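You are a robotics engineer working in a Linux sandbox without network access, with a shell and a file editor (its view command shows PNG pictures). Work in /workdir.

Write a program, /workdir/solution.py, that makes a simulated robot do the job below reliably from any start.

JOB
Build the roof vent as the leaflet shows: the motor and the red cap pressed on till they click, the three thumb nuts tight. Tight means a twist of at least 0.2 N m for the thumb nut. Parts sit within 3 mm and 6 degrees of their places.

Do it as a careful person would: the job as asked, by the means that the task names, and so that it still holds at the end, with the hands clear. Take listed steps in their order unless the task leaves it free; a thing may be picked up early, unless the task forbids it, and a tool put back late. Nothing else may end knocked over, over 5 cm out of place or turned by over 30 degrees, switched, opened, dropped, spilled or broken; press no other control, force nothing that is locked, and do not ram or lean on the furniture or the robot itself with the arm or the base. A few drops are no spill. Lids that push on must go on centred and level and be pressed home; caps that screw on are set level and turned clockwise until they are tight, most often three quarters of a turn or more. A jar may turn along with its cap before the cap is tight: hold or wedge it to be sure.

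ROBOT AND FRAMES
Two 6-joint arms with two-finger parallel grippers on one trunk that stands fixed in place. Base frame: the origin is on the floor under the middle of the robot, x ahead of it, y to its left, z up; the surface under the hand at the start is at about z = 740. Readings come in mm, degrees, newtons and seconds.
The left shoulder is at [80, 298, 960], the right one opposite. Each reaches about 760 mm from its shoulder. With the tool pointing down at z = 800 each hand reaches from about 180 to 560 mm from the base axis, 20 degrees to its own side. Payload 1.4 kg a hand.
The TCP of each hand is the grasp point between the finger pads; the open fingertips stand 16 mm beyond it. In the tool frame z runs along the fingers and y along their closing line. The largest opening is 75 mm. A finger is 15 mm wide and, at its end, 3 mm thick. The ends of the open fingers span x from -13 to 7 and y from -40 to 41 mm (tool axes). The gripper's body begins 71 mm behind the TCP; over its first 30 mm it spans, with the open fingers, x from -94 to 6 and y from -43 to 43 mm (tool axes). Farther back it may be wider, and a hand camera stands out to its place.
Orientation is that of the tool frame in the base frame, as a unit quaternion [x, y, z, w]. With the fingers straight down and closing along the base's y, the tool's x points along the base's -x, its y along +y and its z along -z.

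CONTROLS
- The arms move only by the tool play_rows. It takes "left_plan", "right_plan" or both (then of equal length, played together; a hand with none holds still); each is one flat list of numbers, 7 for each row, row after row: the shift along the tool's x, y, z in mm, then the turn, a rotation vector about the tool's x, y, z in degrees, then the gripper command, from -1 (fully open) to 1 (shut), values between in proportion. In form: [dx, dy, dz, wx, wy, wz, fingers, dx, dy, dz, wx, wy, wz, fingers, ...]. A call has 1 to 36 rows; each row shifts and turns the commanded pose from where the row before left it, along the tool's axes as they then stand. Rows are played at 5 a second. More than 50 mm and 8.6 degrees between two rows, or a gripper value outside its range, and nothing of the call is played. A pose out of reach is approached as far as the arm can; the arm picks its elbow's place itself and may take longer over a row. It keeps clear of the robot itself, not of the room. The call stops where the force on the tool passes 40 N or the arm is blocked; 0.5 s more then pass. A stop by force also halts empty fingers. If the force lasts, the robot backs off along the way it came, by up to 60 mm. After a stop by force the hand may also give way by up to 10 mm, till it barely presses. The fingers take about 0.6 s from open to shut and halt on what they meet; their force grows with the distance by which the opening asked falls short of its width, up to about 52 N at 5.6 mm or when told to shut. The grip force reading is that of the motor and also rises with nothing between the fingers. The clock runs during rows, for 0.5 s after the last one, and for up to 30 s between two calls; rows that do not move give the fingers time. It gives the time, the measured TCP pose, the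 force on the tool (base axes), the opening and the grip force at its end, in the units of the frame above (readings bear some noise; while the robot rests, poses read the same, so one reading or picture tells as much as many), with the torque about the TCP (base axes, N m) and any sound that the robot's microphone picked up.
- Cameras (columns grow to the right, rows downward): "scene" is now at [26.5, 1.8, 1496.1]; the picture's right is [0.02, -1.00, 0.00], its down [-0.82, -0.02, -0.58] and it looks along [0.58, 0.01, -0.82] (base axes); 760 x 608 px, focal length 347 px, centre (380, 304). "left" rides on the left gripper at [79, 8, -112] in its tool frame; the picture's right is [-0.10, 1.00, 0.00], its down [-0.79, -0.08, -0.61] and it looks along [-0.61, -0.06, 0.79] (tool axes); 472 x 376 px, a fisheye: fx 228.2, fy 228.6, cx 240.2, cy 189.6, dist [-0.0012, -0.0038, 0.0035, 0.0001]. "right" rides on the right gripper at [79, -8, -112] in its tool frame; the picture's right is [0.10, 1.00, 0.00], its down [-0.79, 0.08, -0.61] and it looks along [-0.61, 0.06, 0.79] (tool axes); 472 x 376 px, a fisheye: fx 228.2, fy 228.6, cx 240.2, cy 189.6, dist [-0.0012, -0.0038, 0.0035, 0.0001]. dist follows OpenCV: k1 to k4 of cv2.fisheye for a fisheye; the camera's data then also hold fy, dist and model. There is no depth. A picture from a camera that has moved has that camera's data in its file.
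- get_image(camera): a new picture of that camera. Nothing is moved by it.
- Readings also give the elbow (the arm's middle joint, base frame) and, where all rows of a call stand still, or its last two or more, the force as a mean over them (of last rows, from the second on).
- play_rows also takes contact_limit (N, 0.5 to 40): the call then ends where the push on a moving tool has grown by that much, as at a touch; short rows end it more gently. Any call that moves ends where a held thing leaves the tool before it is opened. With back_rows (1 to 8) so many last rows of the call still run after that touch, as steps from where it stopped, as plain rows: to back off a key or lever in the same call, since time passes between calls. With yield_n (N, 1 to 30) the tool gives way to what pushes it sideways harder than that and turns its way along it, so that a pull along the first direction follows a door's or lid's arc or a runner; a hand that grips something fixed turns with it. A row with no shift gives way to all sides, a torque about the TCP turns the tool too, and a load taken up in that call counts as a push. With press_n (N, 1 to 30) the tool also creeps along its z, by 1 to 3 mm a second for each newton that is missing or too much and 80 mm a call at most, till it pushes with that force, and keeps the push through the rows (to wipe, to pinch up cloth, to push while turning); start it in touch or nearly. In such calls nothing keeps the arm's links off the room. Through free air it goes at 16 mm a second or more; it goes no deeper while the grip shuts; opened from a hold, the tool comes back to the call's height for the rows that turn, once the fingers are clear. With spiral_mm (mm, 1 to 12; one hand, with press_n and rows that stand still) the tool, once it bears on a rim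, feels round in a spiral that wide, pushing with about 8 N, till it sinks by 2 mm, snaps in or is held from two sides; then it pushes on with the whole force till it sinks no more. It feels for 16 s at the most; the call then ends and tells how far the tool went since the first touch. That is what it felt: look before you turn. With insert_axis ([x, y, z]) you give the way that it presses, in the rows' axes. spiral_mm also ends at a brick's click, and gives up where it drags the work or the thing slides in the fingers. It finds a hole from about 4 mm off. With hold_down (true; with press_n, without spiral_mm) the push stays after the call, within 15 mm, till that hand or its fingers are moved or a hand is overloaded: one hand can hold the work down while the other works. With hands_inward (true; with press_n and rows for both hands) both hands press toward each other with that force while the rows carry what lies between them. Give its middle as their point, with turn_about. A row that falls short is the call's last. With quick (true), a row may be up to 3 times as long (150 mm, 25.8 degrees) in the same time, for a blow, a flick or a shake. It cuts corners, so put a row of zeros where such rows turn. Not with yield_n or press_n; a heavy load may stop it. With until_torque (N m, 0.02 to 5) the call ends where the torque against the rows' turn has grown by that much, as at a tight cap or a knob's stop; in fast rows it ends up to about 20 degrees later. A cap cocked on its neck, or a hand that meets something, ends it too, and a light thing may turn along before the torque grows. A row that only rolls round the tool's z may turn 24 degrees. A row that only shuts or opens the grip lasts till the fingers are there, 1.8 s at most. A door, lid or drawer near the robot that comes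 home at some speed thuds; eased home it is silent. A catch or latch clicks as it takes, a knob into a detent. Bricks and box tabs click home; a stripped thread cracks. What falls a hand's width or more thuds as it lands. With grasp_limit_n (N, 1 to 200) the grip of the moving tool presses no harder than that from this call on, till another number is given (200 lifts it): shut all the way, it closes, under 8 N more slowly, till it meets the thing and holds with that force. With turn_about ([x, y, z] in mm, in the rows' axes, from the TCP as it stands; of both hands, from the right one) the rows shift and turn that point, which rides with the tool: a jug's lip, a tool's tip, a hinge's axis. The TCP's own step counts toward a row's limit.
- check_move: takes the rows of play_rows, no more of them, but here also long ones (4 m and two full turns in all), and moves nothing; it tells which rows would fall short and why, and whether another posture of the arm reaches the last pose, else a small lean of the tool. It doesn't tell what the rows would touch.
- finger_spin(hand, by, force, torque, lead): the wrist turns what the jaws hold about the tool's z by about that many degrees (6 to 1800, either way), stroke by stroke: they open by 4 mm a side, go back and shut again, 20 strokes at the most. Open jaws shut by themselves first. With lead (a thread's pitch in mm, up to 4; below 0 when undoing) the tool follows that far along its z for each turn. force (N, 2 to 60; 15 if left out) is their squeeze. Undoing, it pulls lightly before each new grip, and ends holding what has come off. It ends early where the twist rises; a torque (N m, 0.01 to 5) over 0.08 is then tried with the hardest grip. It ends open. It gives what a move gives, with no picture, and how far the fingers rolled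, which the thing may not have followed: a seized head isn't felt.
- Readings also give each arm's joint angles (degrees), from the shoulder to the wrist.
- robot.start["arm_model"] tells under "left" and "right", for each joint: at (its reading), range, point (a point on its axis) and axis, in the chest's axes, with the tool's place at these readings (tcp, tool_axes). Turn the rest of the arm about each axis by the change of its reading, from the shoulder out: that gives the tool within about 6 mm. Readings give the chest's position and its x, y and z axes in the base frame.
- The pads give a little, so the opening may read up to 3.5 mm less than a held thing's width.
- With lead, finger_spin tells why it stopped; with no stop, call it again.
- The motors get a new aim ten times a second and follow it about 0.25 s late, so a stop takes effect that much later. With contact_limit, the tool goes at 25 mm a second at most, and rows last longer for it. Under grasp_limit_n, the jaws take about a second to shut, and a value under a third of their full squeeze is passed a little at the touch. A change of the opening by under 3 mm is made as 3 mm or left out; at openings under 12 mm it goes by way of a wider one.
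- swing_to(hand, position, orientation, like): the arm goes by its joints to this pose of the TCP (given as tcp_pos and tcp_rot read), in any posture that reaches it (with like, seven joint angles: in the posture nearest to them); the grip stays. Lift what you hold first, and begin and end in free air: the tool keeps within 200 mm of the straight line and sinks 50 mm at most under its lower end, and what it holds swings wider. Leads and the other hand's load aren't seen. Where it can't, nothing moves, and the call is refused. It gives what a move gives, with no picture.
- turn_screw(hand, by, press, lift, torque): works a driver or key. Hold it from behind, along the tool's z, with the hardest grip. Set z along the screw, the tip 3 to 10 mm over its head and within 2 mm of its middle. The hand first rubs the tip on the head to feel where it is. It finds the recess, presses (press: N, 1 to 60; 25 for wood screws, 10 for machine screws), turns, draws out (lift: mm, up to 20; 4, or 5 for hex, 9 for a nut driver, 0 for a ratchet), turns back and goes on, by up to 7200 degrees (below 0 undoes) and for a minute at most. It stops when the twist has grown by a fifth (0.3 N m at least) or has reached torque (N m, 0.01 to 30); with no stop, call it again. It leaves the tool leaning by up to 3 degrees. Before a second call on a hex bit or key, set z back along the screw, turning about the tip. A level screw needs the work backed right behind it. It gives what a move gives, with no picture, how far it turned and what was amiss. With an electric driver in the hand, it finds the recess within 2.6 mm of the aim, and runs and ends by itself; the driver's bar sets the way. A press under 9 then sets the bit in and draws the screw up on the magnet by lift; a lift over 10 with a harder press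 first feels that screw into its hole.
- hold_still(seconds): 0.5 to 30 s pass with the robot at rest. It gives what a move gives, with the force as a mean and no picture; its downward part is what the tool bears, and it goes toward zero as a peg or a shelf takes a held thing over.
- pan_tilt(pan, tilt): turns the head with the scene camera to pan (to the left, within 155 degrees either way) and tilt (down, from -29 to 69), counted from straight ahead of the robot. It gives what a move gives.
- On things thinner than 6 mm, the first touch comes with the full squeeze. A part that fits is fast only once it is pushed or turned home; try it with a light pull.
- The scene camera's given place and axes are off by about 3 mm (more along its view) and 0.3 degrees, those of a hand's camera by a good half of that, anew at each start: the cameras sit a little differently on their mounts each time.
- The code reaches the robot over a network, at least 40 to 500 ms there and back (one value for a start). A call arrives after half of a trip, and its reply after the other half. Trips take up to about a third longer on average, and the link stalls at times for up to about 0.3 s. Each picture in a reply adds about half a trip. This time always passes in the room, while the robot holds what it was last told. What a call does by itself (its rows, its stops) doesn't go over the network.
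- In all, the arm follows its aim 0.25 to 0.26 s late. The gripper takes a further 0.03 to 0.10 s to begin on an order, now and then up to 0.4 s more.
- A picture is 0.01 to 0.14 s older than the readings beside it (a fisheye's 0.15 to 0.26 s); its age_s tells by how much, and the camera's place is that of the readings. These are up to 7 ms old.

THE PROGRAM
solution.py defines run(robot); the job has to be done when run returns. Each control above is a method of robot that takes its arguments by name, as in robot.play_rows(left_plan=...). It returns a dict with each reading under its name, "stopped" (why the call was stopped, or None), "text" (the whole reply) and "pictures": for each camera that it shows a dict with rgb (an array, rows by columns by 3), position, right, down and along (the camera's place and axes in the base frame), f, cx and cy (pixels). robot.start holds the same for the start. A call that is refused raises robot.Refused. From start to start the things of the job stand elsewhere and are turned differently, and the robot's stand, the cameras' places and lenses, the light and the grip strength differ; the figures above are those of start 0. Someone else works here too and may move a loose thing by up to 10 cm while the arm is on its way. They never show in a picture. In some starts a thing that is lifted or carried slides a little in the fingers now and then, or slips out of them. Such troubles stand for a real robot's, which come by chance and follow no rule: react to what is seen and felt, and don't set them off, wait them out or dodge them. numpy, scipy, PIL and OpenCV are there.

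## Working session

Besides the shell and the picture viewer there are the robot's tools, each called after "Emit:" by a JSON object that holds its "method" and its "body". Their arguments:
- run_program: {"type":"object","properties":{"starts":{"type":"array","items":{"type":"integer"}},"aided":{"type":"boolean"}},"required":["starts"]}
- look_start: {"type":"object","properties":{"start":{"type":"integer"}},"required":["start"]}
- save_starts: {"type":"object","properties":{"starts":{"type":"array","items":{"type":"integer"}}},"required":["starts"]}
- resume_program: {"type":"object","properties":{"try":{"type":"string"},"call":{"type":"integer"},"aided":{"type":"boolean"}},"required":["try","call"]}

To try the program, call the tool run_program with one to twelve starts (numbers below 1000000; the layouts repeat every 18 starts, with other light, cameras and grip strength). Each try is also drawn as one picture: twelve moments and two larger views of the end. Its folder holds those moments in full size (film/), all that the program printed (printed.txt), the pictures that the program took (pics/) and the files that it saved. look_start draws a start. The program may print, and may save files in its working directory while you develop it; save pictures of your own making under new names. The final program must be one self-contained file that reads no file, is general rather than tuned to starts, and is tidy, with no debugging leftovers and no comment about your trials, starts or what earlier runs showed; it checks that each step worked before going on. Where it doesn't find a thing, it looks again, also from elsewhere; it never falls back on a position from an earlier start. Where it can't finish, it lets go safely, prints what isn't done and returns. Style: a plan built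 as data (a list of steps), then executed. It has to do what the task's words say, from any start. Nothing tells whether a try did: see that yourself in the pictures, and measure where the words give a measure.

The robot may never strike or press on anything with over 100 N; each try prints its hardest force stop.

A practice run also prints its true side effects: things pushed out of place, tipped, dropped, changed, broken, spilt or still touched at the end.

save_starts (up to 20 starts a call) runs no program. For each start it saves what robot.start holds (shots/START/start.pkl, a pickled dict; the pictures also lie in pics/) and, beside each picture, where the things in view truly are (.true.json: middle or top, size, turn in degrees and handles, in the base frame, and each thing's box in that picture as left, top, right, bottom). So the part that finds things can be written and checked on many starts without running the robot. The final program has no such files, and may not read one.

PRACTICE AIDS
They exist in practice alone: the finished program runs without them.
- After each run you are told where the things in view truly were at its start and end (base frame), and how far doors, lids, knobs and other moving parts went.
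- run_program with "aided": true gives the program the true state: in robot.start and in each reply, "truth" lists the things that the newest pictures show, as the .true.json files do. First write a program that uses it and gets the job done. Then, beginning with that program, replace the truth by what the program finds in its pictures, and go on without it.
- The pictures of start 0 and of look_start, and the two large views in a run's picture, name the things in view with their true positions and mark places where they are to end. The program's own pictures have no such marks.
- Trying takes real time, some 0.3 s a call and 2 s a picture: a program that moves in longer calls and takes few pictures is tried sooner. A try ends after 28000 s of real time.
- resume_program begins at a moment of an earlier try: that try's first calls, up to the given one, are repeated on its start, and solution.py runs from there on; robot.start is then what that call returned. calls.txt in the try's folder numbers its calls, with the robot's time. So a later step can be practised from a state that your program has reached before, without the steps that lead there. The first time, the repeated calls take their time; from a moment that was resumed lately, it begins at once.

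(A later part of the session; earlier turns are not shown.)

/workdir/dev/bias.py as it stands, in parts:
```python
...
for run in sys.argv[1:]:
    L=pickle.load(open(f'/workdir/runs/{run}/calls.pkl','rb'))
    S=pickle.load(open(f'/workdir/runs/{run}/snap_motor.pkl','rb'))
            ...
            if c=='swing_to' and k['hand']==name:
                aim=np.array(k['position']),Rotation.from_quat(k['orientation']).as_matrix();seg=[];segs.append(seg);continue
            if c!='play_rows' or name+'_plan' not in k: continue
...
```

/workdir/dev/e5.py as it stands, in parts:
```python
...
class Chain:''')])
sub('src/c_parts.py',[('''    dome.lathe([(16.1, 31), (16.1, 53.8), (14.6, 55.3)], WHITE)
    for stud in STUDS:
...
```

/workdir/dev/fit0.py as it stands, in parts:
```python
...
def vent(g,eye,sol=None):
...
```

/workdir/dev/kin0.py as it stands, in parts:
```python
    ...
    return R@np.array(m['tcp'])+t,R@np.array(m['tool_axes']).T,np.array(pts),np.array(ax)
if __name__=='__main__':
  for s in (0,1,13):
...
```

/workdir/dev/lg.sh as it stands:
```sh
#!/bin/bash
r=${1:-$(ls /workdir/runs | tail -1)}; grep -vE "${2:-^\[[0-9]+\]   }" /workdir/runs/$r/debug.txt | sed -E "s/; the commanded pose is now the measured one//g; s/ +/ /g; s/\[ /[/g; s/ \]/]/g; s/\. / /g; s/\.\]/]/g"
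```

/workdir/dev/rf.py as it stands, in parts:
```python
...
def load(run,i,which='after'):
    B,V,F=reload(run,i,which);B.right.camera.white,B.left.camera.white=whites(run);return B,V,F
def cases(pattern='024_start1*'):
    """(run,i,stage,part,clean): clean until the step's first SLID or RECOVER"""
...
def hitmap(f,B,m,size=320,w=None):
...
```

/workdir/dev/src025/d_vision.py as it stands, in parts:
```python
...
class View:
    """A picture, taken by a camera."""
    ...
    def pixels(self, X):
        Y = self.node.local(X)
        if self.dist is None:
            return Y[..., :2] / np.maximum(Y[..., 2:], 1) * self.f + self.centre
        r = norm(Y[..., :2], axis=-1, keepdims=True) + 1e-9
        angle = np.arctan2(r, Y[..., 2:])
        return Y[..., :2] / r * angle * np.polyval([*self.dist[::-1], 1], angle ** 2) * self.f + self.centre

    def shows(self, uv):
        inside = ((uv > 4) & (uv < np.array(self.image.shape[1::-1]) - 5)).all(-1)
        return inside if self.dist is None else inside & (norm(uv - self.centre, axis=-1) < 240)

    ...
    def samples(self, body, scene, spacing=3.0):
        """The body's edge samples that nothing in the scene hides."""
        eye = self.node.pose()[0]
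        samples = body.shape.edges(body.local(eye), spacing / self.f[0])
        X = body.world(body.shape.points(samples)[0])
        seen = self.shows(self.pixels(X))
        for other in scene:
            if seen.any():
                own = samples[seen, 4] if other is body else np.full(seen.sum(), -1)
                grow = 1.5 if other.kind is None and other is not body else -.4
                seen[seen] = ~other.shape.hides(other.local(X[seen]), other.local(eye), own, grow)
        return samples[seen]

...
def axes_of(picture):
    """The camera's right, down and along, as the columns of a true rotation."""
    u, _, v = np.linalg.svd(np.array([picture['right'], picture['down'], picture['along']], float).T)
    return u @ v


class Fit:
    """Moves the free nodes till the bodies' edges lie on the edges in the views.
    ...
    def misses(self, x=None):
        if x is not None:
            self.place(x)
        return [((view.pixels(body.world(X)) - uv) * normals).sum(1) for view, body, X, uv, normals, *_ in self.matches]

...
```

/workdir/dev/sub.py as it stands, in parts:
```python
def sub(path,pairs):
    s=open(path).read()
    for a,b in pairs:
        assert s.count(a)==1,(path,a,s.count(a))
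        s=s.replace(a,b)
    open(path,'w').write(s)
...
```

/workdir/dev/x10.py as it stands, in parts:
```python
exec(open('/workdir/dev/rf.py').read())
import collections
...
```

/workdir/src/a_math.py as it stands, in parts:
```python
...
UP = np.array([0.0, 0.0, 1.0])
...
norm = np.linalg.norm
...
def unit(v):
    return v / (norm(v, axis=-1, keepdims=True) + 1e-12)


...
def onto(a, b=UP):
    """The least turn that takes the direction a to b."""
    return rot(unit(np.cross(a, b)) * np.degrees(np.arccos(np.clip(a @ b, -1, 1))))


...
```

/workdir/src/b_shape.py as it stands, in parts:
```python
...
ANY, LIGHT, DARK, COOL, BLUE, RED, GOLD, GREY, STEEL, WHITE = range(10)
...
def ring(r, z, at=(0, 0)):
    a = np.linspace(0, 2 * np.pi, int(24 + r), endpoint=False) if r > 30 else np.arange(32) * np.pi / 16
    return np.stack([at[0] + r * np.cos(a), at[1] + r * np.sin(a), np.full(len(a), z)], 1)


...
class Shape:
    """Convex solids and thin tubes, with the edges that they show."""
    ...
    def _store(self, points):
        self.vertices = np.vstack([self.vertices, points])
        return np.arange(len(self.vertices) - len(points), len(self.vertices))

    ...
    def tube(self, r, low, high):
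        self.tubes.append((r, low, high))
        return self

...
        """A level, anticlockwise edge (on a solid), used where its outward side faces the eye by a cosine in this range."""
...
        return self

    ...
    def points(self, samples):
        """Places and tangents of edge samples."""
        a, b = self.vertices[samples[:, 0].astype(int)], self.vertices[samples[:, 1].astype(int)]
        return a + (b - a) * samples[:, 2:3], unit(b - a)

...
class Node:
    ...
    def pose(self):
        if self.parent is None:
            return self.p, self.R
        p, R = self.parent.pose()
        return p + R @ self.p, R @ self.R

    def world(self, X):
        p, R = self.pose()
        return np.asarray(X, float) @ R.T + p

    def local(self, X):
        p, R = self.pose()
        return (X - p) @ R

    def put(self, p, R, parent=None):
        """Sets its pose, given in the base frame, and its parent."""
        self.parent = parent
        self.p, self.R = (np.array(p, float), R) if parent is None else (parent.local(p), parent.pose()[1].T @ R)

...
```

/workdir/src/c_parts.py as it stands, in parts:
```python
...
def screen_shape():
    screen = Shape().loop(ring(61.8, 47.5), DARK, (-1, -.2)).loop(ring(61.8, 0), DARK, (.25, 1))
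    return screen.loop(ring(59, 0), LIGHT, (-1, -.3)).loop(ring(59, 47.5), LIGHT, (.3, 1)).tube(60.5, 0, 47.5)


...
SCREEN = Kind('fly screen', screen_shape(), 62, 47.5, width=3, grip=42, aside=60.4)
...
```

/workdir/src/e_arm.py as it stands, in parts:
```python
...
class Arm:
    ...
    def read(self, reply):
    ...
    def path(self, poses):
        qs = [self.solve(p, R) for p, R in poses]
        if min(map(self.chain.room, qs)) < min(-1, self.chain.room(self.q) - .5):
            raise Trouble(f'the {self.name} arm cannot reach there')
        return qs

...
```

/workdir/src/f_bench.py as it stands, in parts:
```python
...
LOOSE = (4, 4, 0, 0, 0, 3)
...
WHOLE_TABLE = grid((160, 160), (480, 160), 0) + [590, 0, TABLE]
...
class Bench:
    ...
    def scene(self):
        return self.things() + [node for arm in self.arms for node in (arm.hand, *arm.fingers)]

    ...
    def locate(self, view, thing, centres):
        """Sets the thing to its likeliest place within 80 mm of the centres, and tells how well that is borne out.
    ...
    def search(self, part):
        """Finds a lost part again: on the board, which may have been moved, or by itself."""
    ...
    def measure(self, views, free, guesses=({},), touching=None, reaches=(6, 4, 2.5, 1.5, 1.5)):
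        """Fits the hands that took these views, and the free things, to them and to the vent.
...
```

View /workdir/v/a.png

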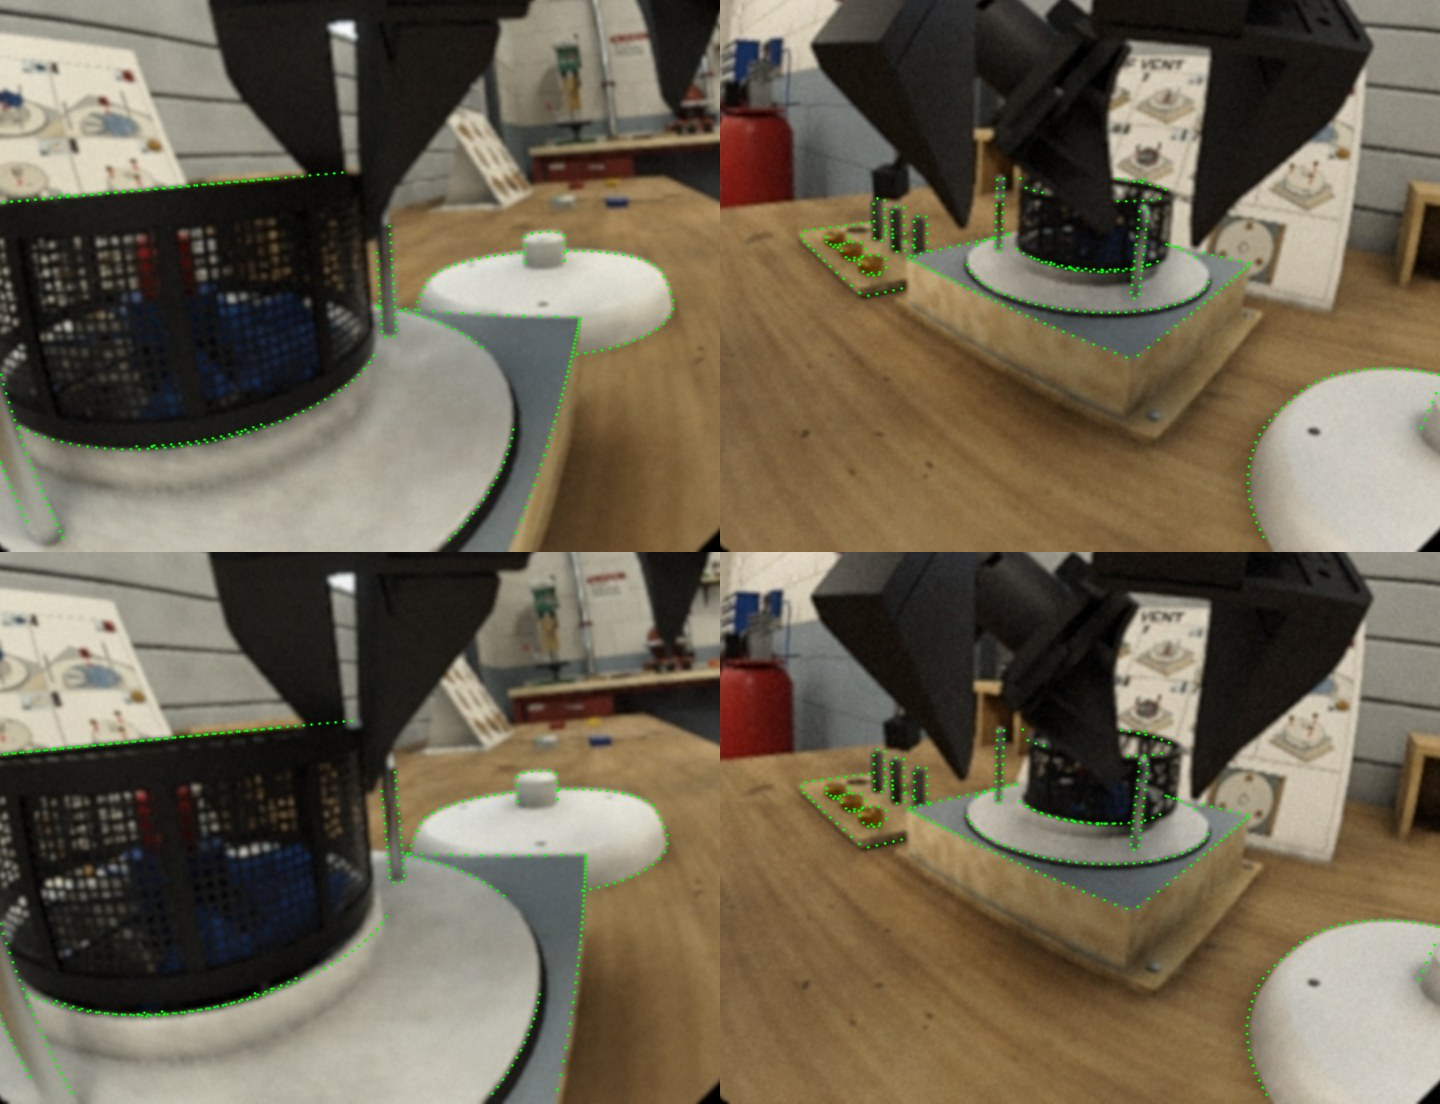

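```bash
cd /workdir && cat src/b_shape.py dev/rf.py dev/sub.py
```

```text
# ---------------------------------------------------------------- shapes and the things that have them

# How an edge shows. For some, the inside exceeds the outside in a mix of red, green and blue;
# for others, the inside has a paint: ranges of redness, yellowness and lightness (see View.paint).
ANY, LIGHT, DARK, COOL, BLUE, RED, GOLD, GREY, STEEL, WHITE = range(10)
CONTRASTS = {LIGHT: (.33, .33, .33), DARK: (-.33, -.33, -.33), COOL: (-1.2, 0, 1.2)}
PAINTS = {BLUE: ((-9, -.08), (-9, -.15), (2.8, 9)), RED: ((.6, 9), (-9, 9), (3, 9)), GOLD: ((0, .8), (.52, 9), (3.3, 9)),
          GREY: ((-.1, .19), (-.1, .26), (3.35, 4.8)), STEEL: ((-.1, .15), (-.15, .21), (0, 9)),
          WHITE: ((-.07, .08), (-.09, .12), (4.6, 9))}


def ring(r, z, at=(0, 0)):
    a = np.linspace(0, 2 * np.pi, int(24 + r), endpoint=False) if r > 30 else np.arange(32) * np.pi / 16
    return np.stack([at[0] + r * np.cos(a), at[1] + r * np.sin(a), np.full(len(a), z)], 1)


def box(xs, ys, zs):
    return np.array(list(itertools.product(xs, ys, zs)), float)


class Shape:
    """Convex solids and thin tubes, with the edges that they show."""

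    def __init__(self, gloss=np.inf):
        self.vertices, self.solids, self.tubes, self.loops = np.zeros((0, 3)), [], [], []
        self.gloss = gloss      # over this height it mirrors the room when seen from the side

    def _store(self, points):
        self.vertices = np.vstack([self.vertices, points])
        return np.arange(len(self.vertices) - len(points), len(self.vertices))

    def solid(self, points, tint=None):
        """A convex solid; with a tint, its outline counts as an edge."""
        planes = np.unique(ConvexHull(points).equations.round(4), axis=0)
        middle = (points.min(0) + points.max(0)) / 2
        self.solids.append((self._store(points), tint, planes, middle, norm(points - middle, axis=1).max()))
        return self

    def lathe(self, profile, tint=None, at=(0, 0)):
        return self.solid(np.vstack([ring(r, z, at) for r, z in profile]), tint)

    def tube(self, r, low, high):
        self.tubes.append((r, low, high))
        return self

    def loop(self, points, tint, cosines=(-1, 1), on=-1):
        """A level, anticlockwise edge (on a solid), used where its outward side faces the eye by a cosine in this range."""
        self.loops.append((self._store(points), tint, cosines, on))
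        return self

    def edges(self, eye, step):
        """Samples on the edges seen from eye, a step apart in angle: vertex, next vertex, share of the way, tint, solid."""
        v, runs = self.vertices, []
        for k, (index, tint, _, middle, _) in enumerate(self.solids):
            if tint is not None:
                view = unit(middle - eye)
                across = unit(np.cross(view, [.1, .2, 1]))
                d = (v[index] - eye) @ np.array([across, np.cross(view, across), view]).T
                hull = index[cv2.convexHull((1e3 * d[:, :2] / np.maximum(d[:, 2:], 1)).astype(np.float32),
                                            clockwise=True, returnPoints=False)[:, 0]]
                a, b = hull, np.roll(hull, -1)
                keep = (np.minimum(v[a, 2], v[b, 2]) < self.gloss) | (view[2] < -.3)
                runs.append((a[keep], b[keep], tint, k))
        for index, tint, (low, high), on in self.loops:
            a, b = index, np.roll(index, -1)
            cosine = (unit(np.cross(v[b] - v[a], UP)) * unit((eye - (v[a] + v[b]) / 2) * [1, 1, 0])).sum(1)
            keep = (cosine >= low - 1e-6) & (cosine <= high + 1e-6)
            edge_on = keep.all() and np.ptp(unit(v[a] - eye)[:, 2]) < 1.3 * step
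            if keep.any() and not edge_on:
                runs.append((a[keep], b[keep], tint, on) if eye[2] > v[a[0], 2] else (b[keep], a[keep], tint, on))
        out = [np.zeros((0, 5))]
        for a, b, tint, k in runs:
            ends = np.r_[0, np.cumsum(norm(unit(v[a] - eye) - unit(v[b] - eye), axis=1))]
            count = int(np.clip(ends[-1] / step, 8, 160))
            at = np.interp((np.arange(count) + .5) / count * ends[-1], ends, np.arange(len(ends)))
            i = np.minimum(at.astype(int), len(a) - 1)
            out.append(np.c_[a[i], b[i], at - i, np.full(count, tint), np.full(count, k)])
        return np.vstack(out)

    def points(self, samples):
        """Places and tangents of edge samples."""
        a, b = self.vertices[samples[:, 0].astype(int)], self.vertices[samples[:, 1].astype(int)]
        return a + (b - a) * samples[:, 2:3], unit(b - a)

    def hides(self, X, eye, own, grow):
        """Which points X it hides from eye; own names the solid that each point is the outline of."""
        d = eye - X
        hidden = np.zeros(len(X), bool)
        for k, (_, _, planes, middle, radius) in enumerate(self.solids):
            near = np.flatnonzero((norm(np.cross(middle - X, unit(d)), axis=1) < radius + 2) & (own != k) & ~hidden)
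            if len(near):
                gap = X[near] @ planes[:, :3].T + planes[:, 3] - grow
                rate = d[near] @ planes[:, :3].T + 1e-9
                enter = np.where(rate < 0, -gap / rate, 0).max(1).clip(0)
                hidden[near] = enter < np.where(rate > 0, -gap / rate, 1).min(1).clip(None, 1)
        for r, low, high in self.tubes:
            a, b = (d[:, :2] ** 2).sum(1), (X[:, :2] * d[:, :2]).sum(1)
            disc = b * b - a * ((X[:, :2] ** 2).sum(1) - r * r)
            for sign in (-1, 1):
                t = (-b + sign * np.sqrt(disc.clip(0))) / a
                z = X[:, 2] + t * d[:, 2]
                hidden |= (disc > 0) & (t * norm(d, axis=1) > 6) & (t < 1) & (z > low) & (z < high)
        return hidden

    def cloud(self, spacing):
        """Points all over its solids' faces."""
        out = []
        for index, *_ in self.solids:
            for corners in self.vertices[index][ConvexHull(self.vertices[index]).simplices]:
                n = int(norm(corners - np.roll(corners, 1, 0), axis=1).max() / spacing) + 1
                out.extend(np.array([i, j, n - i - j]) / n @ corners for i in range(n + 1) for j in range(n + 1 - i))
        out = np.array(out)
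        return out[np.unique((out / spacing * 1.5).round(), axis=0, return_index=True)[1]]

    def distance(self, X):
        """Least distance of the points X from it, or a little less; negative inside."""
        best = 99.0
        for _, _, planes, middle, radius in self.solids:
            near = X[norm(X - middle, axis=1) < radius + 25]
            if len(near):
                best = min(best, (near @ planes[:, :3].T + planes[:, 3]).max(1).min())
        for r, low, high in self.tubes:
            best = min(best, np.max([abs(norm(X[:, :2], axis=1) - r) - 1.5, X[:, 2] - high, low - X[:, 2]], 0).min())
        return best


class Node:
    """A frame that rides on its parent, with or without a shape."""

    def __init__(self, shape=None, p=(0, 0, 0), R=EYE3, parent=None, kind=None):
        self.shape, self.p, self.R, self.parent, self.kind = shape, np.array(p, float), R, parent, kind

    def pose(self):
        if self.parent is None:
            return self.p, self.R
        p, R = self.parent.pose()
        return p + R @ self.p, R @ self.R

    def world(self, X):
        p, R = self.pose()
        return np.asarray(X, float) @ R.T + p

    def local(self, X):
        p, R = self.pose()
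        return (X - p) @ R

    def put(self, p, R, parent=None):
        """Sets its pose, given in the base frame, and its parent."""
        self.parent = parent
        self.p, self.R = (np.array(p, float), R) if parent is None else (parent.local(p), parent.pose()[1].T @ R)

    def attach(self, parent):
        self.put(*self.pose(), parent)

    def rides_on(self, other):
        return self is other or (self.parent is not None and self.parent.rides_on(other))


exec(open('/workdir/dev/lib.py').read())
h=open('/workdir/dev/hook.py').read();exec(h[h.index('def nodes_of'):h.index('def snap')]);_S={'n':0}
class Stub:
    start=pickle.load(open('/workdir/shots/0/start.pkl','rb'))
def reload(run,i,which='before'):
    D=pickle.load(open(f'/workdir/runs/{run}/m{i:03d}.pkl','rb'));B=Fitter(Stub);setstate(B,D[which]);N=nodes_of(B);V=[]
    for k,im,f,c,d in D['views']:
        v=View(dict(rgb=im,f=1,cx=0,cy=0),N[k]);v.f,v.centre,v.dist=f,c,d;V.append(v)
    return B,V,{N[k]:s for k,s in D['free'].items()}
def crop(v,B,X,w=50,k=6,bodies=None):
    im=overlay(v,bodies or B.things(),B.scene(),k);u=(np.array(v.image.shape[1::-1])-1-v.pixels(X)) if v.dist is not None else v.pixels(X);u=(u.clip(0,np.array(v.image.shape[1::-1])-1)*k).astype(int);W=w*k
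    return np.pad(im,((W,W),(W,W),(0,0)))[u[1]:u[1]+2*W,u[0]:u[0]+2*W]
import re,functools,os
@functools.cache
def whites(run):
    out=[]
    for i in (1,4):
        B,V,F=reload(run,i,'after');V[0].balance(B.vent.world(ring(88,FLANGE)));out.append(V[0].node.white)
    return out
def load(run,i,which='after'):
    B,V,F=reload(run,i,which);B.right.camera.white,B.left.camera.white=whites(run);return B,V,F
def cases(pattern='024_start1*'):
    """(run,i,stage,part,clean): clean until the step's first SLID or RECOVER"""
    for run in sorted(glob.glob('/workdir/runs/'+pattern)):
        run=run.split('/')[-1];L=open(f'/workdir/runs/{run}/debug.txt').read().split('\n');part=None;k=0
        for j,l in enumerate(L):
            if ' STEP ' in l: part=l.split('STEP ')[1];clean=True;k=0
            if 'RECOVER' in l or 'SLID' in L[min(j+1,len(L)-1)]: clean=False
            m=re.search(r'\] M(\d+) ',l)
            if m and part:
                nxt=' '.join(L[j+1:j+3]);stage='sight' if 'sight' in L[j+1] or 'SLID' in L[j+1] else 'inspect' if 'INSPECT' in L[j+1] else f'pick{k}';k+=1
                yield run,int(m[1]),stage,part,clean and not (run.endswith('104') and int(m[1])>34)
def hitmap(f,B,m,size=320,w=None):
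    ims=[]
    for mt,miss in zip(f.matches,f.misses()):
        v,body,X=mt[:3]
        if body is not m: continue
        uv=v.pixels(body.world(X));c=(uv.min(0)+uv.max(0))/2;h=w or np.ptp(uv,axis=0).max()/2+8;k=size/2/h
        im=cv2.warpAffine(v.image.clip(0,255).astype(np.uint8),np.array([[k,0,size/2-k*c[0]],[0,k,size/2-k*c[1]]]),(size,size),flags=cv2.INTER_CUBIC)
        for u,t,ms,s in zip(uv,mt[3],miss,mt[5]):
            P=lambda u:tuple(np.round(((u-c)*k+size/2)*16).astype(int))
            cv2.circle(im,P(u),30,(0,80,255) if s==0 else (0,255,0) if abs(ms)<.8 else (255,0,0),-1,cv2.LINE_AA,4)
            if s>0 and abs(ms)>.8: cv2.line(im,P(u),P(t),(255,0,0),1,cv2.LINE_AA,4)
        ims.append(cv2.putText(np.ascontiguousarray(im[::-1,::-1]),f'{f.share[m]:.2f}',(4,18),0,.6,(255,255,0),2))
    return ims
def sub(path,pairs):
    s=open(path).read()
    for a,b in pairs:
        assert s.count(a)==1,(path,a,s.count(a))
        s=s.replace(a,b)
    open(path,'w').write(s)
def cut(path,a,b,new):
    s=open(path).read();assert s.count(a)==1,(a,s.count(a));i=s.index(a);j=s.index(b,i+1) if b else len(s)
    open(path,'w').write(s[:i]+new+s[j:])
```

```bash
cd /workdir && cat dev/lib.py | head -20; python - <<'E'
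import sys;sys.path.insert(0,'dev')
from sub import *
sub('src/b_shape.py',[
('''    def tube(self, r, low, high):
        self.tubes.append((r, low, high))
        return self
''','''    def tube(self, r, low, high):
        self.tubes.append((r, low, high))
        return self

    def flanks(self, r, low, high, tint):
        """The two upright edges of a cylinder's outline."""
        self.walls.append((self._store(ring(r, low)), self._store(ring(r, high)), tint))
        return self
'''),
("self.vertices, self.solids, self.tubes, self.loops = np.zeros((0, 3)), [], [], []","self.vertices, self.solids, self.tubes, self.loops, self.walls = np.zeros((0, 3)), [], [], [], []"),
('''        out = [np.zeros((0, 5))]
''','''        for low, high, tint in self.walls:
            sines = np.cross(unit((v[low] - eye) * [1, 1, 0]), unit(eye))[:, 2]
            right, left = [sines.argmin()], [sines.argmax()]
            runs += [(low[right], high[right], tint, -1), (high[left], low[left], tint, -1)]
        out = [np.zeros((0, 5))]
''')])
E
cat > dev/scr.py <<'E'
exec(open('/workdir/dev/rf.py').read())
import json
def truth_cases(part,pats=('025_*','028_*')):
    for pat in pats:
      for run in sorted(glob.glob('/workdir/runs/'+pat)):
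        L=open(run+'/debug.txt').read().split('\n');step=None;C=None
        for j,l in enumerate(L):
            if ' STEP ' in l: step=l.split('STEP ')[1]
            m=re.search(r'\] M(\d+) ',l)
            if m and step and step.startswith(part):
                s=next((x for x in L[j+1:j+4] if ' sight ' in x),None)
                t=s and re.search(r'TRUE \[([^\]]*)\] y(\S+) t(\d+) f(\S+)',s)
                if t:
                    if C is None:
                        C=pickle.load(open(run+'/calls.pkl','rb'));V=np.mean([x['centre'] for c in C[:40] for x in c[3].get('truth') or [] if x['name'].startswith('vent')],0)
                    yield run.split('/')[-1],int(m[1]),step,np.array(t[1].split(),float)-[*V[:2],0],int(t[3]),l.endswith('g3')
def place_true(B,m,c):
    p,R=m.pose();R=onto(R[:,2])@R;m.put(np.r_[B.vent.p[:2],740]+c-m.kind.height/2*UP,R,m.parent)
if __name__=='__main__':
    ims=[];cs=[c for c in truth_cases('screen') if c[4]<=1 and c[0]!='028_start132'];print(len(cs))
    for r in (61,):
        SCREEN.shape.flanks(r,2,45,DARK)
    off=[]
    for run,i,step,c,t,touch in cs[::2]:
        B,V,F=load(run,i);m=B.parts['screen']
        f=Fit(V,[m],B.scene(),{m:(1.5,1.5,1.5,.5,.5,0)},(3,2,2.5))
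        for mt,miss in zip(f.matches,f.misses()):
            up=abs(m.shape.points(mt[6])[1][:,2])>.9;v=mt[0];sc=v.f[0]/norm(v.node.local(m.world(mt[2])),axis=1)
            off+=[(v is V[0],x,s) for x,s in zip((miss/sc)[up],mt[5][up])]
        if len(ims)<16 and i%3==0: ims+=hitmap(f,B,m,360)
    off=np.array(off)
    for own in (0,1):
        o=off[off[:,0]==own];print(own,len(o),(o[:,2]>0).mean(),np.percentile(o[o[:,2]>0,1],[10,25,50,75,90]).round(2))
    cv2.imwrite('/workdir/v/a.png',np.vstack([np.hstack(ims[k:k+4]) for k in range(0,12,4)])[...,::-1])
E
python dev/scr.py
```

```text
import sys,glob,time;sys.path.insert(0,'/workdir/dev')
from util import *
for f in sorted(glob.glob('/workdir/src/*.py')): exec(compile(open(f).read(),f,'exec'))
np.set_printoptions(precision=2,suppress=True,linewidth=170)
exec(open('/workdir/dev/draw.py').read())
58
0 536 0.9981343283582089 [-1.98 -1.17 -0.29  0.22  1.07]
1 934 0.9989293361884368 [-0.69 -0.36 -0.11  0.25  0.84]
```

View /workdir/v/a.png

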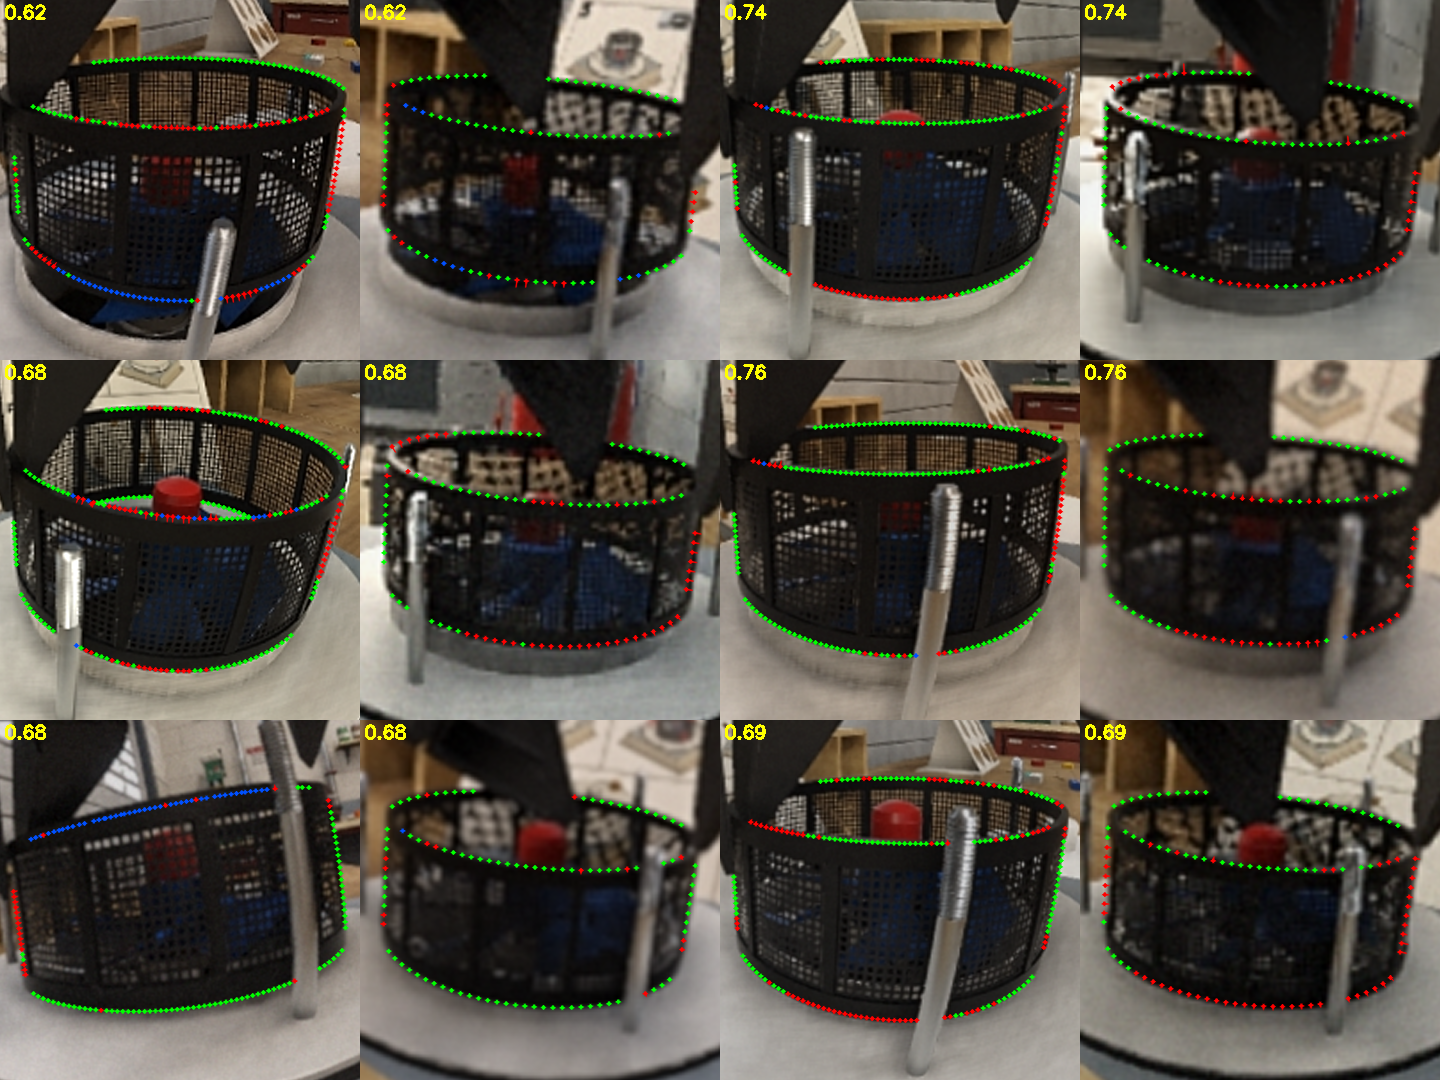

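```bash
cd /workdir && cat > dev/scr2.py <<'E'
exec(open('/workdir/dev/scr.py').read().split("if __name__")[0])
def shape(v):
    s=Shape().loop(ring(61.8, 47.5), DARK, (-1, -.2))
    if 'b' in v: s.loop(ring(61.8, 0), DARK, (.25, 1))
    if 'c' in v: s.loop(ring(61.8, 0), DARK, (0, .6))
    s.loop(ring(59, 0), LIGHT, (-1, -.3)).loop(ring(59, 47.5), LIGHT, (.3, 1)).tube(60.5, 0, 47.5)
    if 'f' in v: s.flanks(61.3,2,45,DARK)
    return s
cs=[c for c in truth_cases('screen') if c[4]<=1];cs=[c for c in cs if c[0]!='028_start132']+[c for c in cs if c[0]=='028_start132'][:20:2]
for v in sys.argv[1:]:
    SCREEN.shape=shape(v);E=[];rng=np.random.default_rng(0);S=[]
    for run,i,step,c,t,touch in cs:
        if touch: continue
        B,V,F=load(run,i);m=B.parts['screen'];place_true(B,m,c);p0=m.pose()[0]
        m.p=m.p+rng.normal(0,1,3)*[2,.7,2];R0=m.R
        for _ in range(2):
            m.R=R0;f=B.measure(V,{m:(1.5,.8,1.5,1.2,1.2,1.2)})
        E.append(m.pose()[0]+23.75*m.pose()[1][:,2]-p0-23.75*UP);S.append(f.share[m])
    E=np.array(E);r=norm(E[:,:2],axis=1);print(v,len(E),'mean',E.mean(0),'sd',E.std(0),'lat pct',np.percentile(r,[50,90,100]),'z',np.percentile(abs(E[:,2]),[50,90,100]),'share',np.percentile(S,[0,10,50]),flush=True)
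E
python dev/scr2.py b bf & python dev/scr2.py f cf; wait
```

```text
f 54 mean [ 0.5  -0.17  0.43] sd [2.12 1.58 2.46] lat pct [2.11 3.45 7.65] z [1.73 4.49 4.86] share [0.   0.   0.17]
b 54 mean [ 0.68 -0.33  0.3 ] sd [1.46 1.32 2.51] lat pct [1.88 3.31 4.07] z [1.58 4.28 6.08] share [0.   0.08 0.22]
cf 54 mean [ 0.48 -0.21  0.3 ] sd [2.18 1.6  2.47] lat pct [2.13 3.82 7.72] z [1.74 3.88 6.22] share [0.   0.09 0.19]
bf 54 mean [ 0.5  -0.23  0.28] sd [2.13 1.62 2.62] lat pct [2.16 3.72 7.65] z [1.69 4.27 7.52] share [0.   0.09 0.21]
```

```bash
cd /workdir && cat > dev/t1.py <<'E'
exec(open('/workdir/dev/scr.py').read().split("if __name__")[0])
cs=[c for c in truth_cases('screen') if c[4]<=1]
C=pickle.load(open('runs/'+cs[0][0]+'/calls.pkl','rb'));print({(x['name'],tuple(x['centre'])) for c in C[:40] for x in c[3].get('truth') or []})
for run,i,step,c,t,touch in cs[:5]:
    B,V,F=load(run,i);print(c,B.vent.p,B.parts['screen'].pose()[0])
E
python dev/t1.py | cut -c1-1200
```

```text
{('shaft cap', (381.0, 344.0, 761.0)), ('fan motor', (582.0, 1.0, 855.0)), ('fan motor', (582.0, 1.0, 821.0)), ('leaflet', (850.0, -37.0, 873.0)), ('fly screen', (577.0, 393.0, 764.0)), ('fan motor', (580.0, 1.0, 814.0)), ('fan motor', (581.0, 1.0, 855.0)), ('thumb nut', (383.0, 192.0, 759.0)), ('spacer sleeve', (440.0, 241.0, 777.0)), ('parts board', (413.0, 266.0, 752.0)), ('thumb nut', (385.0, 292.0, 759.0)), ('fan motor', (438.0, 343.0, 786.0)), ('fan wheel', (561.0, 177.0, 752.0)), ('fan motor', (580.0, 0.0, 803.0)), ('fan motor', (437.0, 343.0, 809.0)), ('fan motor', (581.0, 0.0, 815.0)), ('spacer sleeve', (441.0, 291.0, 777.0)), ('shaft cap', (382.0, 344.0, 761.0)), ('thumb nut', (384.0, 242.0, 759.0)), ('parts board', (412.0, 266.0, 752.0)), ('vent dome', (548.0, -306.0, 768.0)), ('spacer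 sleeve', (439.0, 191.0, 777.0)), ('fan motor', (580.0, 1.0, 812.0))}
[ 32. 301. 105.] [580.79   0.97 740.  ] [579.91  -4.95 821.03]
[ 34. 310.  91.] [580.79   0.97 740.  ] [583.36   5.62 806.75]
[ 32. 306.  92.] [580.79   0.97 740.  ] [580.82   1.49 807.83]
[ 30. 305.  82.] [580.79   0.97 740.  ] [578.59   1.41 797.83]
[ 69. 252. 107.] [585.18  -1.72 740.  ] [587.5   -3.39 823.31]
```

```bash
cd /workdir && python - <<'E'
import sys;sys.path.insert(0,'dev')
from sub import *
sub('dev/scr.py',[("for c in C[:40] for x in c[3].get('truth') or [] if x['name'].startswith('vent')]","for c in C[70:200] for x in c[3].get('truth') or [] if x['name']=='fan motor' and x['centre'][2]<798 and abs(x['centre'][1])<130 and x['centre'][0]>540]")])
E
python dev/scr2.py b bf & python dev/scr2.py f cf; wait
```

```text
b 54 mean [-0.88  0.44 -0.4 ] sd [1.22 1.29 1.22] lat pct [1.21 2.88 5.95] z [0.7  1.38 6.87] share [0.3  0.51 0.72]
f 54 mean [ 0.1  -0.18 -0.24] sd [0.62 0.53 1.11] lat pct [0.65 1.29 1.66] z [0.61 1.08 6.79] share [0.43 0.58 0.83]
bf 54 mean [-0.44  0.37 -0.45] sd [0.95 1.22 1.25] lat pct [0.81 1.69 6.91] z [0.72 1.37 6.83] share [0.4  0.56 0.68]
cf 54 mean [-0.12 -0.01 -0.3 ] sd [0.55 0.49 1.07] lat pct [0.63 1.14 1.48] z [0.6  1.04 6.73] share [0.38 0.6  0.77]
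```

```bash
cd /workdir && ls -t dev | head -40 | tr '\n' ' '; grep -l "WHOLE_TABLE" dev/*.py; cat dev/util.py | head -40
```

```text
scr.py t1.py scr2.py bias.py nu.py e7.py x10.py rf.py x9.py dry.py hook.py e6.py e5.py x8.py src025 x7.py x6.py far.py probe.py hm2.py ev3.py ev2.py hm.py ev1.py col.pkl col.py jq.py cr.py lg.sh full.py mk.sh sub.py t15.py t14.py x5.py steps.py t13.py t12.py x4.py fr5.py import pickle,cv2,numpy as np,glob,sys
def load(run): return pickle.load(open(f'/workdir/runs/{run}/log.pkl','rb'))
def pics(log,cam=None):
    out=[];last=log[0][2]
    for n,k,r in log[1:]:
        if r is None: continue
        if 'left_tcp_pos' in r: last=r
        if n=='get_image' and (cam is None or k['camera']==cam):
            p=dict(r['pictures'][k['camera']]);p['cam']=k['camera'];p['read']=last;p['truth']=r.get('truth');out.append(p)
    return out
def save(n,im): cv2.imwrite(f'/workdir/v/{n}.png',np.ascontiguousarray(im[...,::-1]))
def tile(ims,c):
    h=max(i.shape[0] for i in ims);w=max(i.shape[1] for i in ims)
    G=np.zeros((h*((len(ims)+c-1)//c),w*c,3),np.uint8)
    for i,m in enumerate(ims): G[i//c*h:i//c*h+m.shape[0],i%c*w:i%c*w+m.shape[1]]=m
    return G
def up(im,f): return cv2.resize(np.ascontiguousarray(im),None,fx=f,fy=f,interpolation=cv2.INTER_CUBIC)
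def plot(series,title='',w=280,h=230,lines=False):
    im=np.full((h,w,3),255,np.uint8);cols=[(220,0,0),(0,0,220),(0,150,0),(230,140,0),(150,0,150),(0,150,150),(0,0,0)]
    S=[(np.asarray(x,float),np.asarray(y,float)) for x,y in series if len(x)]
    x0,x1=min(x.min() for x,y in S),max(x.max() for x,y in S)+1e-9;y0,y1=min(y.min() for x,y in S),max(y.max() for x,y in S)+1e-9
    f=lambda x,y:(int(8+(x-x0)/(x1-x0)*(w-16)),int(h-18-(y-y0)/(y1-y0)*(h-36)))
    cv2.line(im,f(x0,0),f(x1,0),(190,190,190));cv2.line(im,f(0,y0),f(0,y1),(190,190,190))
    for (x,y),c in zip(S,cols*3):
        P=[f(a,b) for a,b in zip(x,y)]
        for p in P: cv2.circle(im,p,2,c,-1)
        if lines: cv2.polylines(im,[np.array(P)],False,c)
    cv2.putText(im,f'{title} y[{y0:.2f},{y1:.2f}]',(4,12),0,.42,(0,0,0));cv2.putText(im,f'x[{x0:.2f},{x1:.2f}]',(4,h-4),0,.42,(0,0,0));cv2.rectangle(im,(0,0),(w-1,h-1),(0,0,0))
    return im
```

```bash
cd /workdir && ls runs/028_start124/pics | head -4; cat > dev/scr3.py <<'E'
exec(open('/workdir/dev/scr2.py').read().split("cs=[")[0])
from PIL import Image
for v in sys.argv[1:]:
    SCREEN.shape=shape(v);o=[];P=[]
    for run in sorted(glob.glob('/workdir/runs/02[58]_*')):
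        f=sorted(glob.glob(run+'/pics/*scene.png'))[0];run=run.split('/')[-1]
        d=json.load(open(f[:-3]+'json'));d['rgb']=np.array(Image.open(f).convert('RGB'))
        B,V,F=load(run,1,'before');B.head.put(d['position'],axes_of(d));m=B.parts['screen'];p0=m.p.copy();view=View(d,B.head)
        s=B.locate(view,m,WHOLE_TABLE);o.append((s,norm(m.p-p0)))
    for run,i,stage,part,clean in list(cases('025_*'))+list(cases('028_*')):
        if part=='screen' and stage in('pick0','pick1','pick2'):
            B,V,F=load(run,i,'after');m=B.parts['screen'];p0=m.p.copy();f=B.measure(V,{m:LOOSE});P.append((f.share[m],norm(m.p-p0)))
    o=np.array(o);P=np.array(P);print(v,'survey score',np.sort(o[:,0])[[0,1,2,12]],'moved',o[:,1].max().round(1),'pick share',np.sort(P[:,0])[[0,1,2,30]],'moved',np.percentile(P[:,1],[50,90,100]))
E
python dev/scr3.py b bf & python dev/scr3.py cf; wait
```

```text
000_left.json
000_left.png
000_right.json
000_right.png
cf survey score [0.24 0.3  0.32 0.86] moved 231.5 pick share [0.58 0.59 0.6  0.82] moved [0.42 0.78 3.79]
b survey score [0.22 0.23 0.24 0.91] moved 167.0 pick share [0.62 0.64 0.66 0.86] moved [0.2  0.46 0.61]
bf survey score [0.21 0.23 0.24 0.85] moved 397.5 pick share [0.6  0.61 0.63 0.84] moved [0.29 0.5  0.87]
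```

```bash
cd /workdir && python - <<'E'
import sys;sys.path.insert(0,'dev')
from sub import *
sub('src/b_shape.py',[('''          WHITE: ((-.07, .08), (-.09, .12), (4.6, 9))}
''','''          WHITE: ((-.07, .08), (-.09, .12), (4.6, 9))}
GROUND = -2     # an edge on the ground shows only while its thing stands
''')])
sub('src/c_parts.py',[('''    screen = Shape().loop(ring(61.8, 47.5), DARK, (-1, -.2)).loop(ring(61.8, 0), DARK, (.25, 1))
''','''    screen = Shape().loop(ring(61.8, 47.5), DARK, (-1, -.2)).flanks(61.3, 2, 45, DARK)
    screen.loop(ring(61.8, 0), DARK, (0, .6)).loop(ring(61.8, 0), DARK, (.6, 1), GROUND)
''')])
sub('src/d_vision.py',[('''        seen = self.shows(self.pixels(X))
        for other in scene:
''','''        held = body.parent is not None and body.parent.kind is None
        seen = self.shows(self.pixels(X)) & ~(held & (samples[:, 4] == GROUND))
        for other in scene:
''')])
E
sed -i "s/\[0\];run=run.split/[1];run=run.split/; s/SCREEN.shape=shape(v);o=\[\]/SCREEN.shape=shape(v) if v!='new' else SCREEN.shape;o=[]/" dev/scr3.py; sed -i "s/SCREEN.shape=shape(v);E/SCREEN.shape=shape(v) if v!='new' else SCREEN.shape;E/" dev/scr2.py
python dev/scr3.py new b & python dev/scr2.py new; wait
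```

```text
new survey score [0.86 0.86 0.87 0.92] moved 0.4 pick share [0.58 0.61 0.62 0.84] moved [0.29 0.48 0.92]
b survey score [0.86 0.87 0.88 0.93] moved 0.0 pick share [0.62 0.64 0.66 0.86] moved [0.2  0.46 0.61]
new 54 mean [-0.12 -0.01 -0.3 ] sd [0.55 0.49 1.07] lat pct [0.63 1.14 1.48] z [0.6  1.04 6.73] share [0.38 0.6  0.77]
```

```bash
cd /workdir && for a in "126 156" "126 263" "127 129" "127 137" "133 128" "131 696" "132 1255"; do set -- $a; dev/lg.sh 028_start$1 '  pulse' | grep -B3 "^\[$2\] RECOVER" | grep -E " M[0-9]|grips|move" | cut -c1-200; dev/lg.sh 028_start$1 | grep -A12 "^\[$2\] RECOVER" | grep -E "SURVEY|SEEN" | head -4; echo; done
```

```text
[154] grips r 13 [(48, 61, 1), (27, 61, 1)]
[155] move l to [481 198 930] err [-1.1 0.3 2] eq [-0.1 -0.6 0.5 -0.3 -0.4 0.1] F [0 0 0] gap 74.7
[156] M40 l[-0.8 -1.2 0][-0.1 0.1 -0.4] sleeve 0[0 -0.1 -0][0 0 0] 0.33/3 parts board[-1.7 -0.3 0][0 0 -1.3] 0.00/0 vent 0.90/206 g2
[160] SURVEY parts board [465 267 740] -80 0.62
[162] SURVEY sleeve 0 [505 198 752] 0 0.72

[262] move r to [555 -237 821] err [-1.7 0.3 -0.9] eq [0 -0.1 0.3 -0 -0.1 0] F [-1 0 1] gap 75.0
[263] M64 r[0.3 0.1 0.8][0 -0.1 -0] dome[-0.1 1.6 0][0 0 0] 0.01/138 vent 0.89/141 g2
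[267] SURVEY dome [488 -256 740] 2 0.73

[127] grips r 11 [(45, 64, 1), (14, 64, 1)]
[128] move l to [499 168 930] err [1.2 0.9 2.5] eq [-0.1 -0.2 -0.1 -0.2 -0 -0.1] F [0 0 1] gap 75.0
[129] M35 l[-0.6 -0.3 0.8][0 -0.1 -0.2] sleeve 0[0 0 0][-0 0 0] 0.14/7 parts board[1.5 -0.9 0][0 0 0.9] 0.00/0 vent 0.96/262 g2
[133] SURVEY parts board [497 238 740] -92 0.61
[135] SURVEY sleeve 0 [523 162 752] 2 0.68
[140] SURVEY parts board [497 238 740] -92 0.62
[142] SURVEY sleeve 0 [524 162 752] -4 0.68

[135] grips r 11 [(45, 64, 1), (14, 64, 1)]
[136] move l to [498 169 930] err [0.8 -1.7 -0.7] eq [-0.1 0.3 -0.2 -0.2 -0.6 0] F [1 0 0] gap 75.0
[137] M36 l[-0.5 0 0.4][0 -0 -0.1] sleeve 0[-0.1 -0.1 -0][0 -0 0] 0.50/6 parts board[-2.2 1.9 0][0 0 -1.3] 0.00/0 vent 0.96/264 g2
[140] SURVEY parts board [497 238 740] -92 0.62
[142] SURVEY sleeve 0 [524 162 752] -4 0.68

[126] grips r 11 [(54, 64, 1), (27, 64, 1)]
[127] move l to [378 173 930] err [0.1 -1.5 1.2] eq [0.3 -0.1 -0 -0.2 0.1 0] F [0 1 0] gap 74.9
[128] M35 l[-0.4 0.1 0.2][0.1 -0.1 -0.1] sleeve 0[-0 -0.1 -0][0 -0 0] 0.50/5 parts board[-4.9 2.4 0][0 0 -0.7] 0.00/0 vent 0.94/203 g2
[132] SURVEY parts board [406 246 740] -116 0.62
[134] SURVEY sleeve 0 [399 166 752] -4 0.77

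[694] grips l 34 [(-11, 50, 1), (-29, 50, 1)]
[695] move l to [369 239 923] err [-0.1 1 3] eq [-0.2 -0.6 -0.2 0.5 -0.1 -0] F [0 0 1] gap 75.0
[696] M169 l[0.1 0.5 0.4][0.2 -0.1 0] nut 2[-0.6 -0.5 -0.1][0 -0 0] 0.50/18 parts board[2.3 -0.6 0][0 0 0.5] 0.37/94 vent 0.92/115 g2
[699] SURVEY parts board [432 227 740] -61 0.65
[701] SURVEY nut 2 [394 235 752] -4 0.87

[1253] grips r -92 [(5, 50, 1), (33, 50, 1)]
[1254] move l to [461 281 939] err [-2.2 1.3 -1.4] eq [-0.2 -0.2 0 0.8 -0.2 -0.3] F [-1 0 -1] gap 74.5
[1255] M233 l[-0 -0.3 -0.1][0 -0 -0.1] nut 2[0 0 0][0 0 0] 0.00/0 parts board[-1.2 -0.4 0][0 0 0.2] 0.99/74 vent 0.86/92 g2
[1258] SURVEY parts board [516 251 740] -93 0.59
[1260] SURVEY nut 2 [488 277 752] 4 0.89
```

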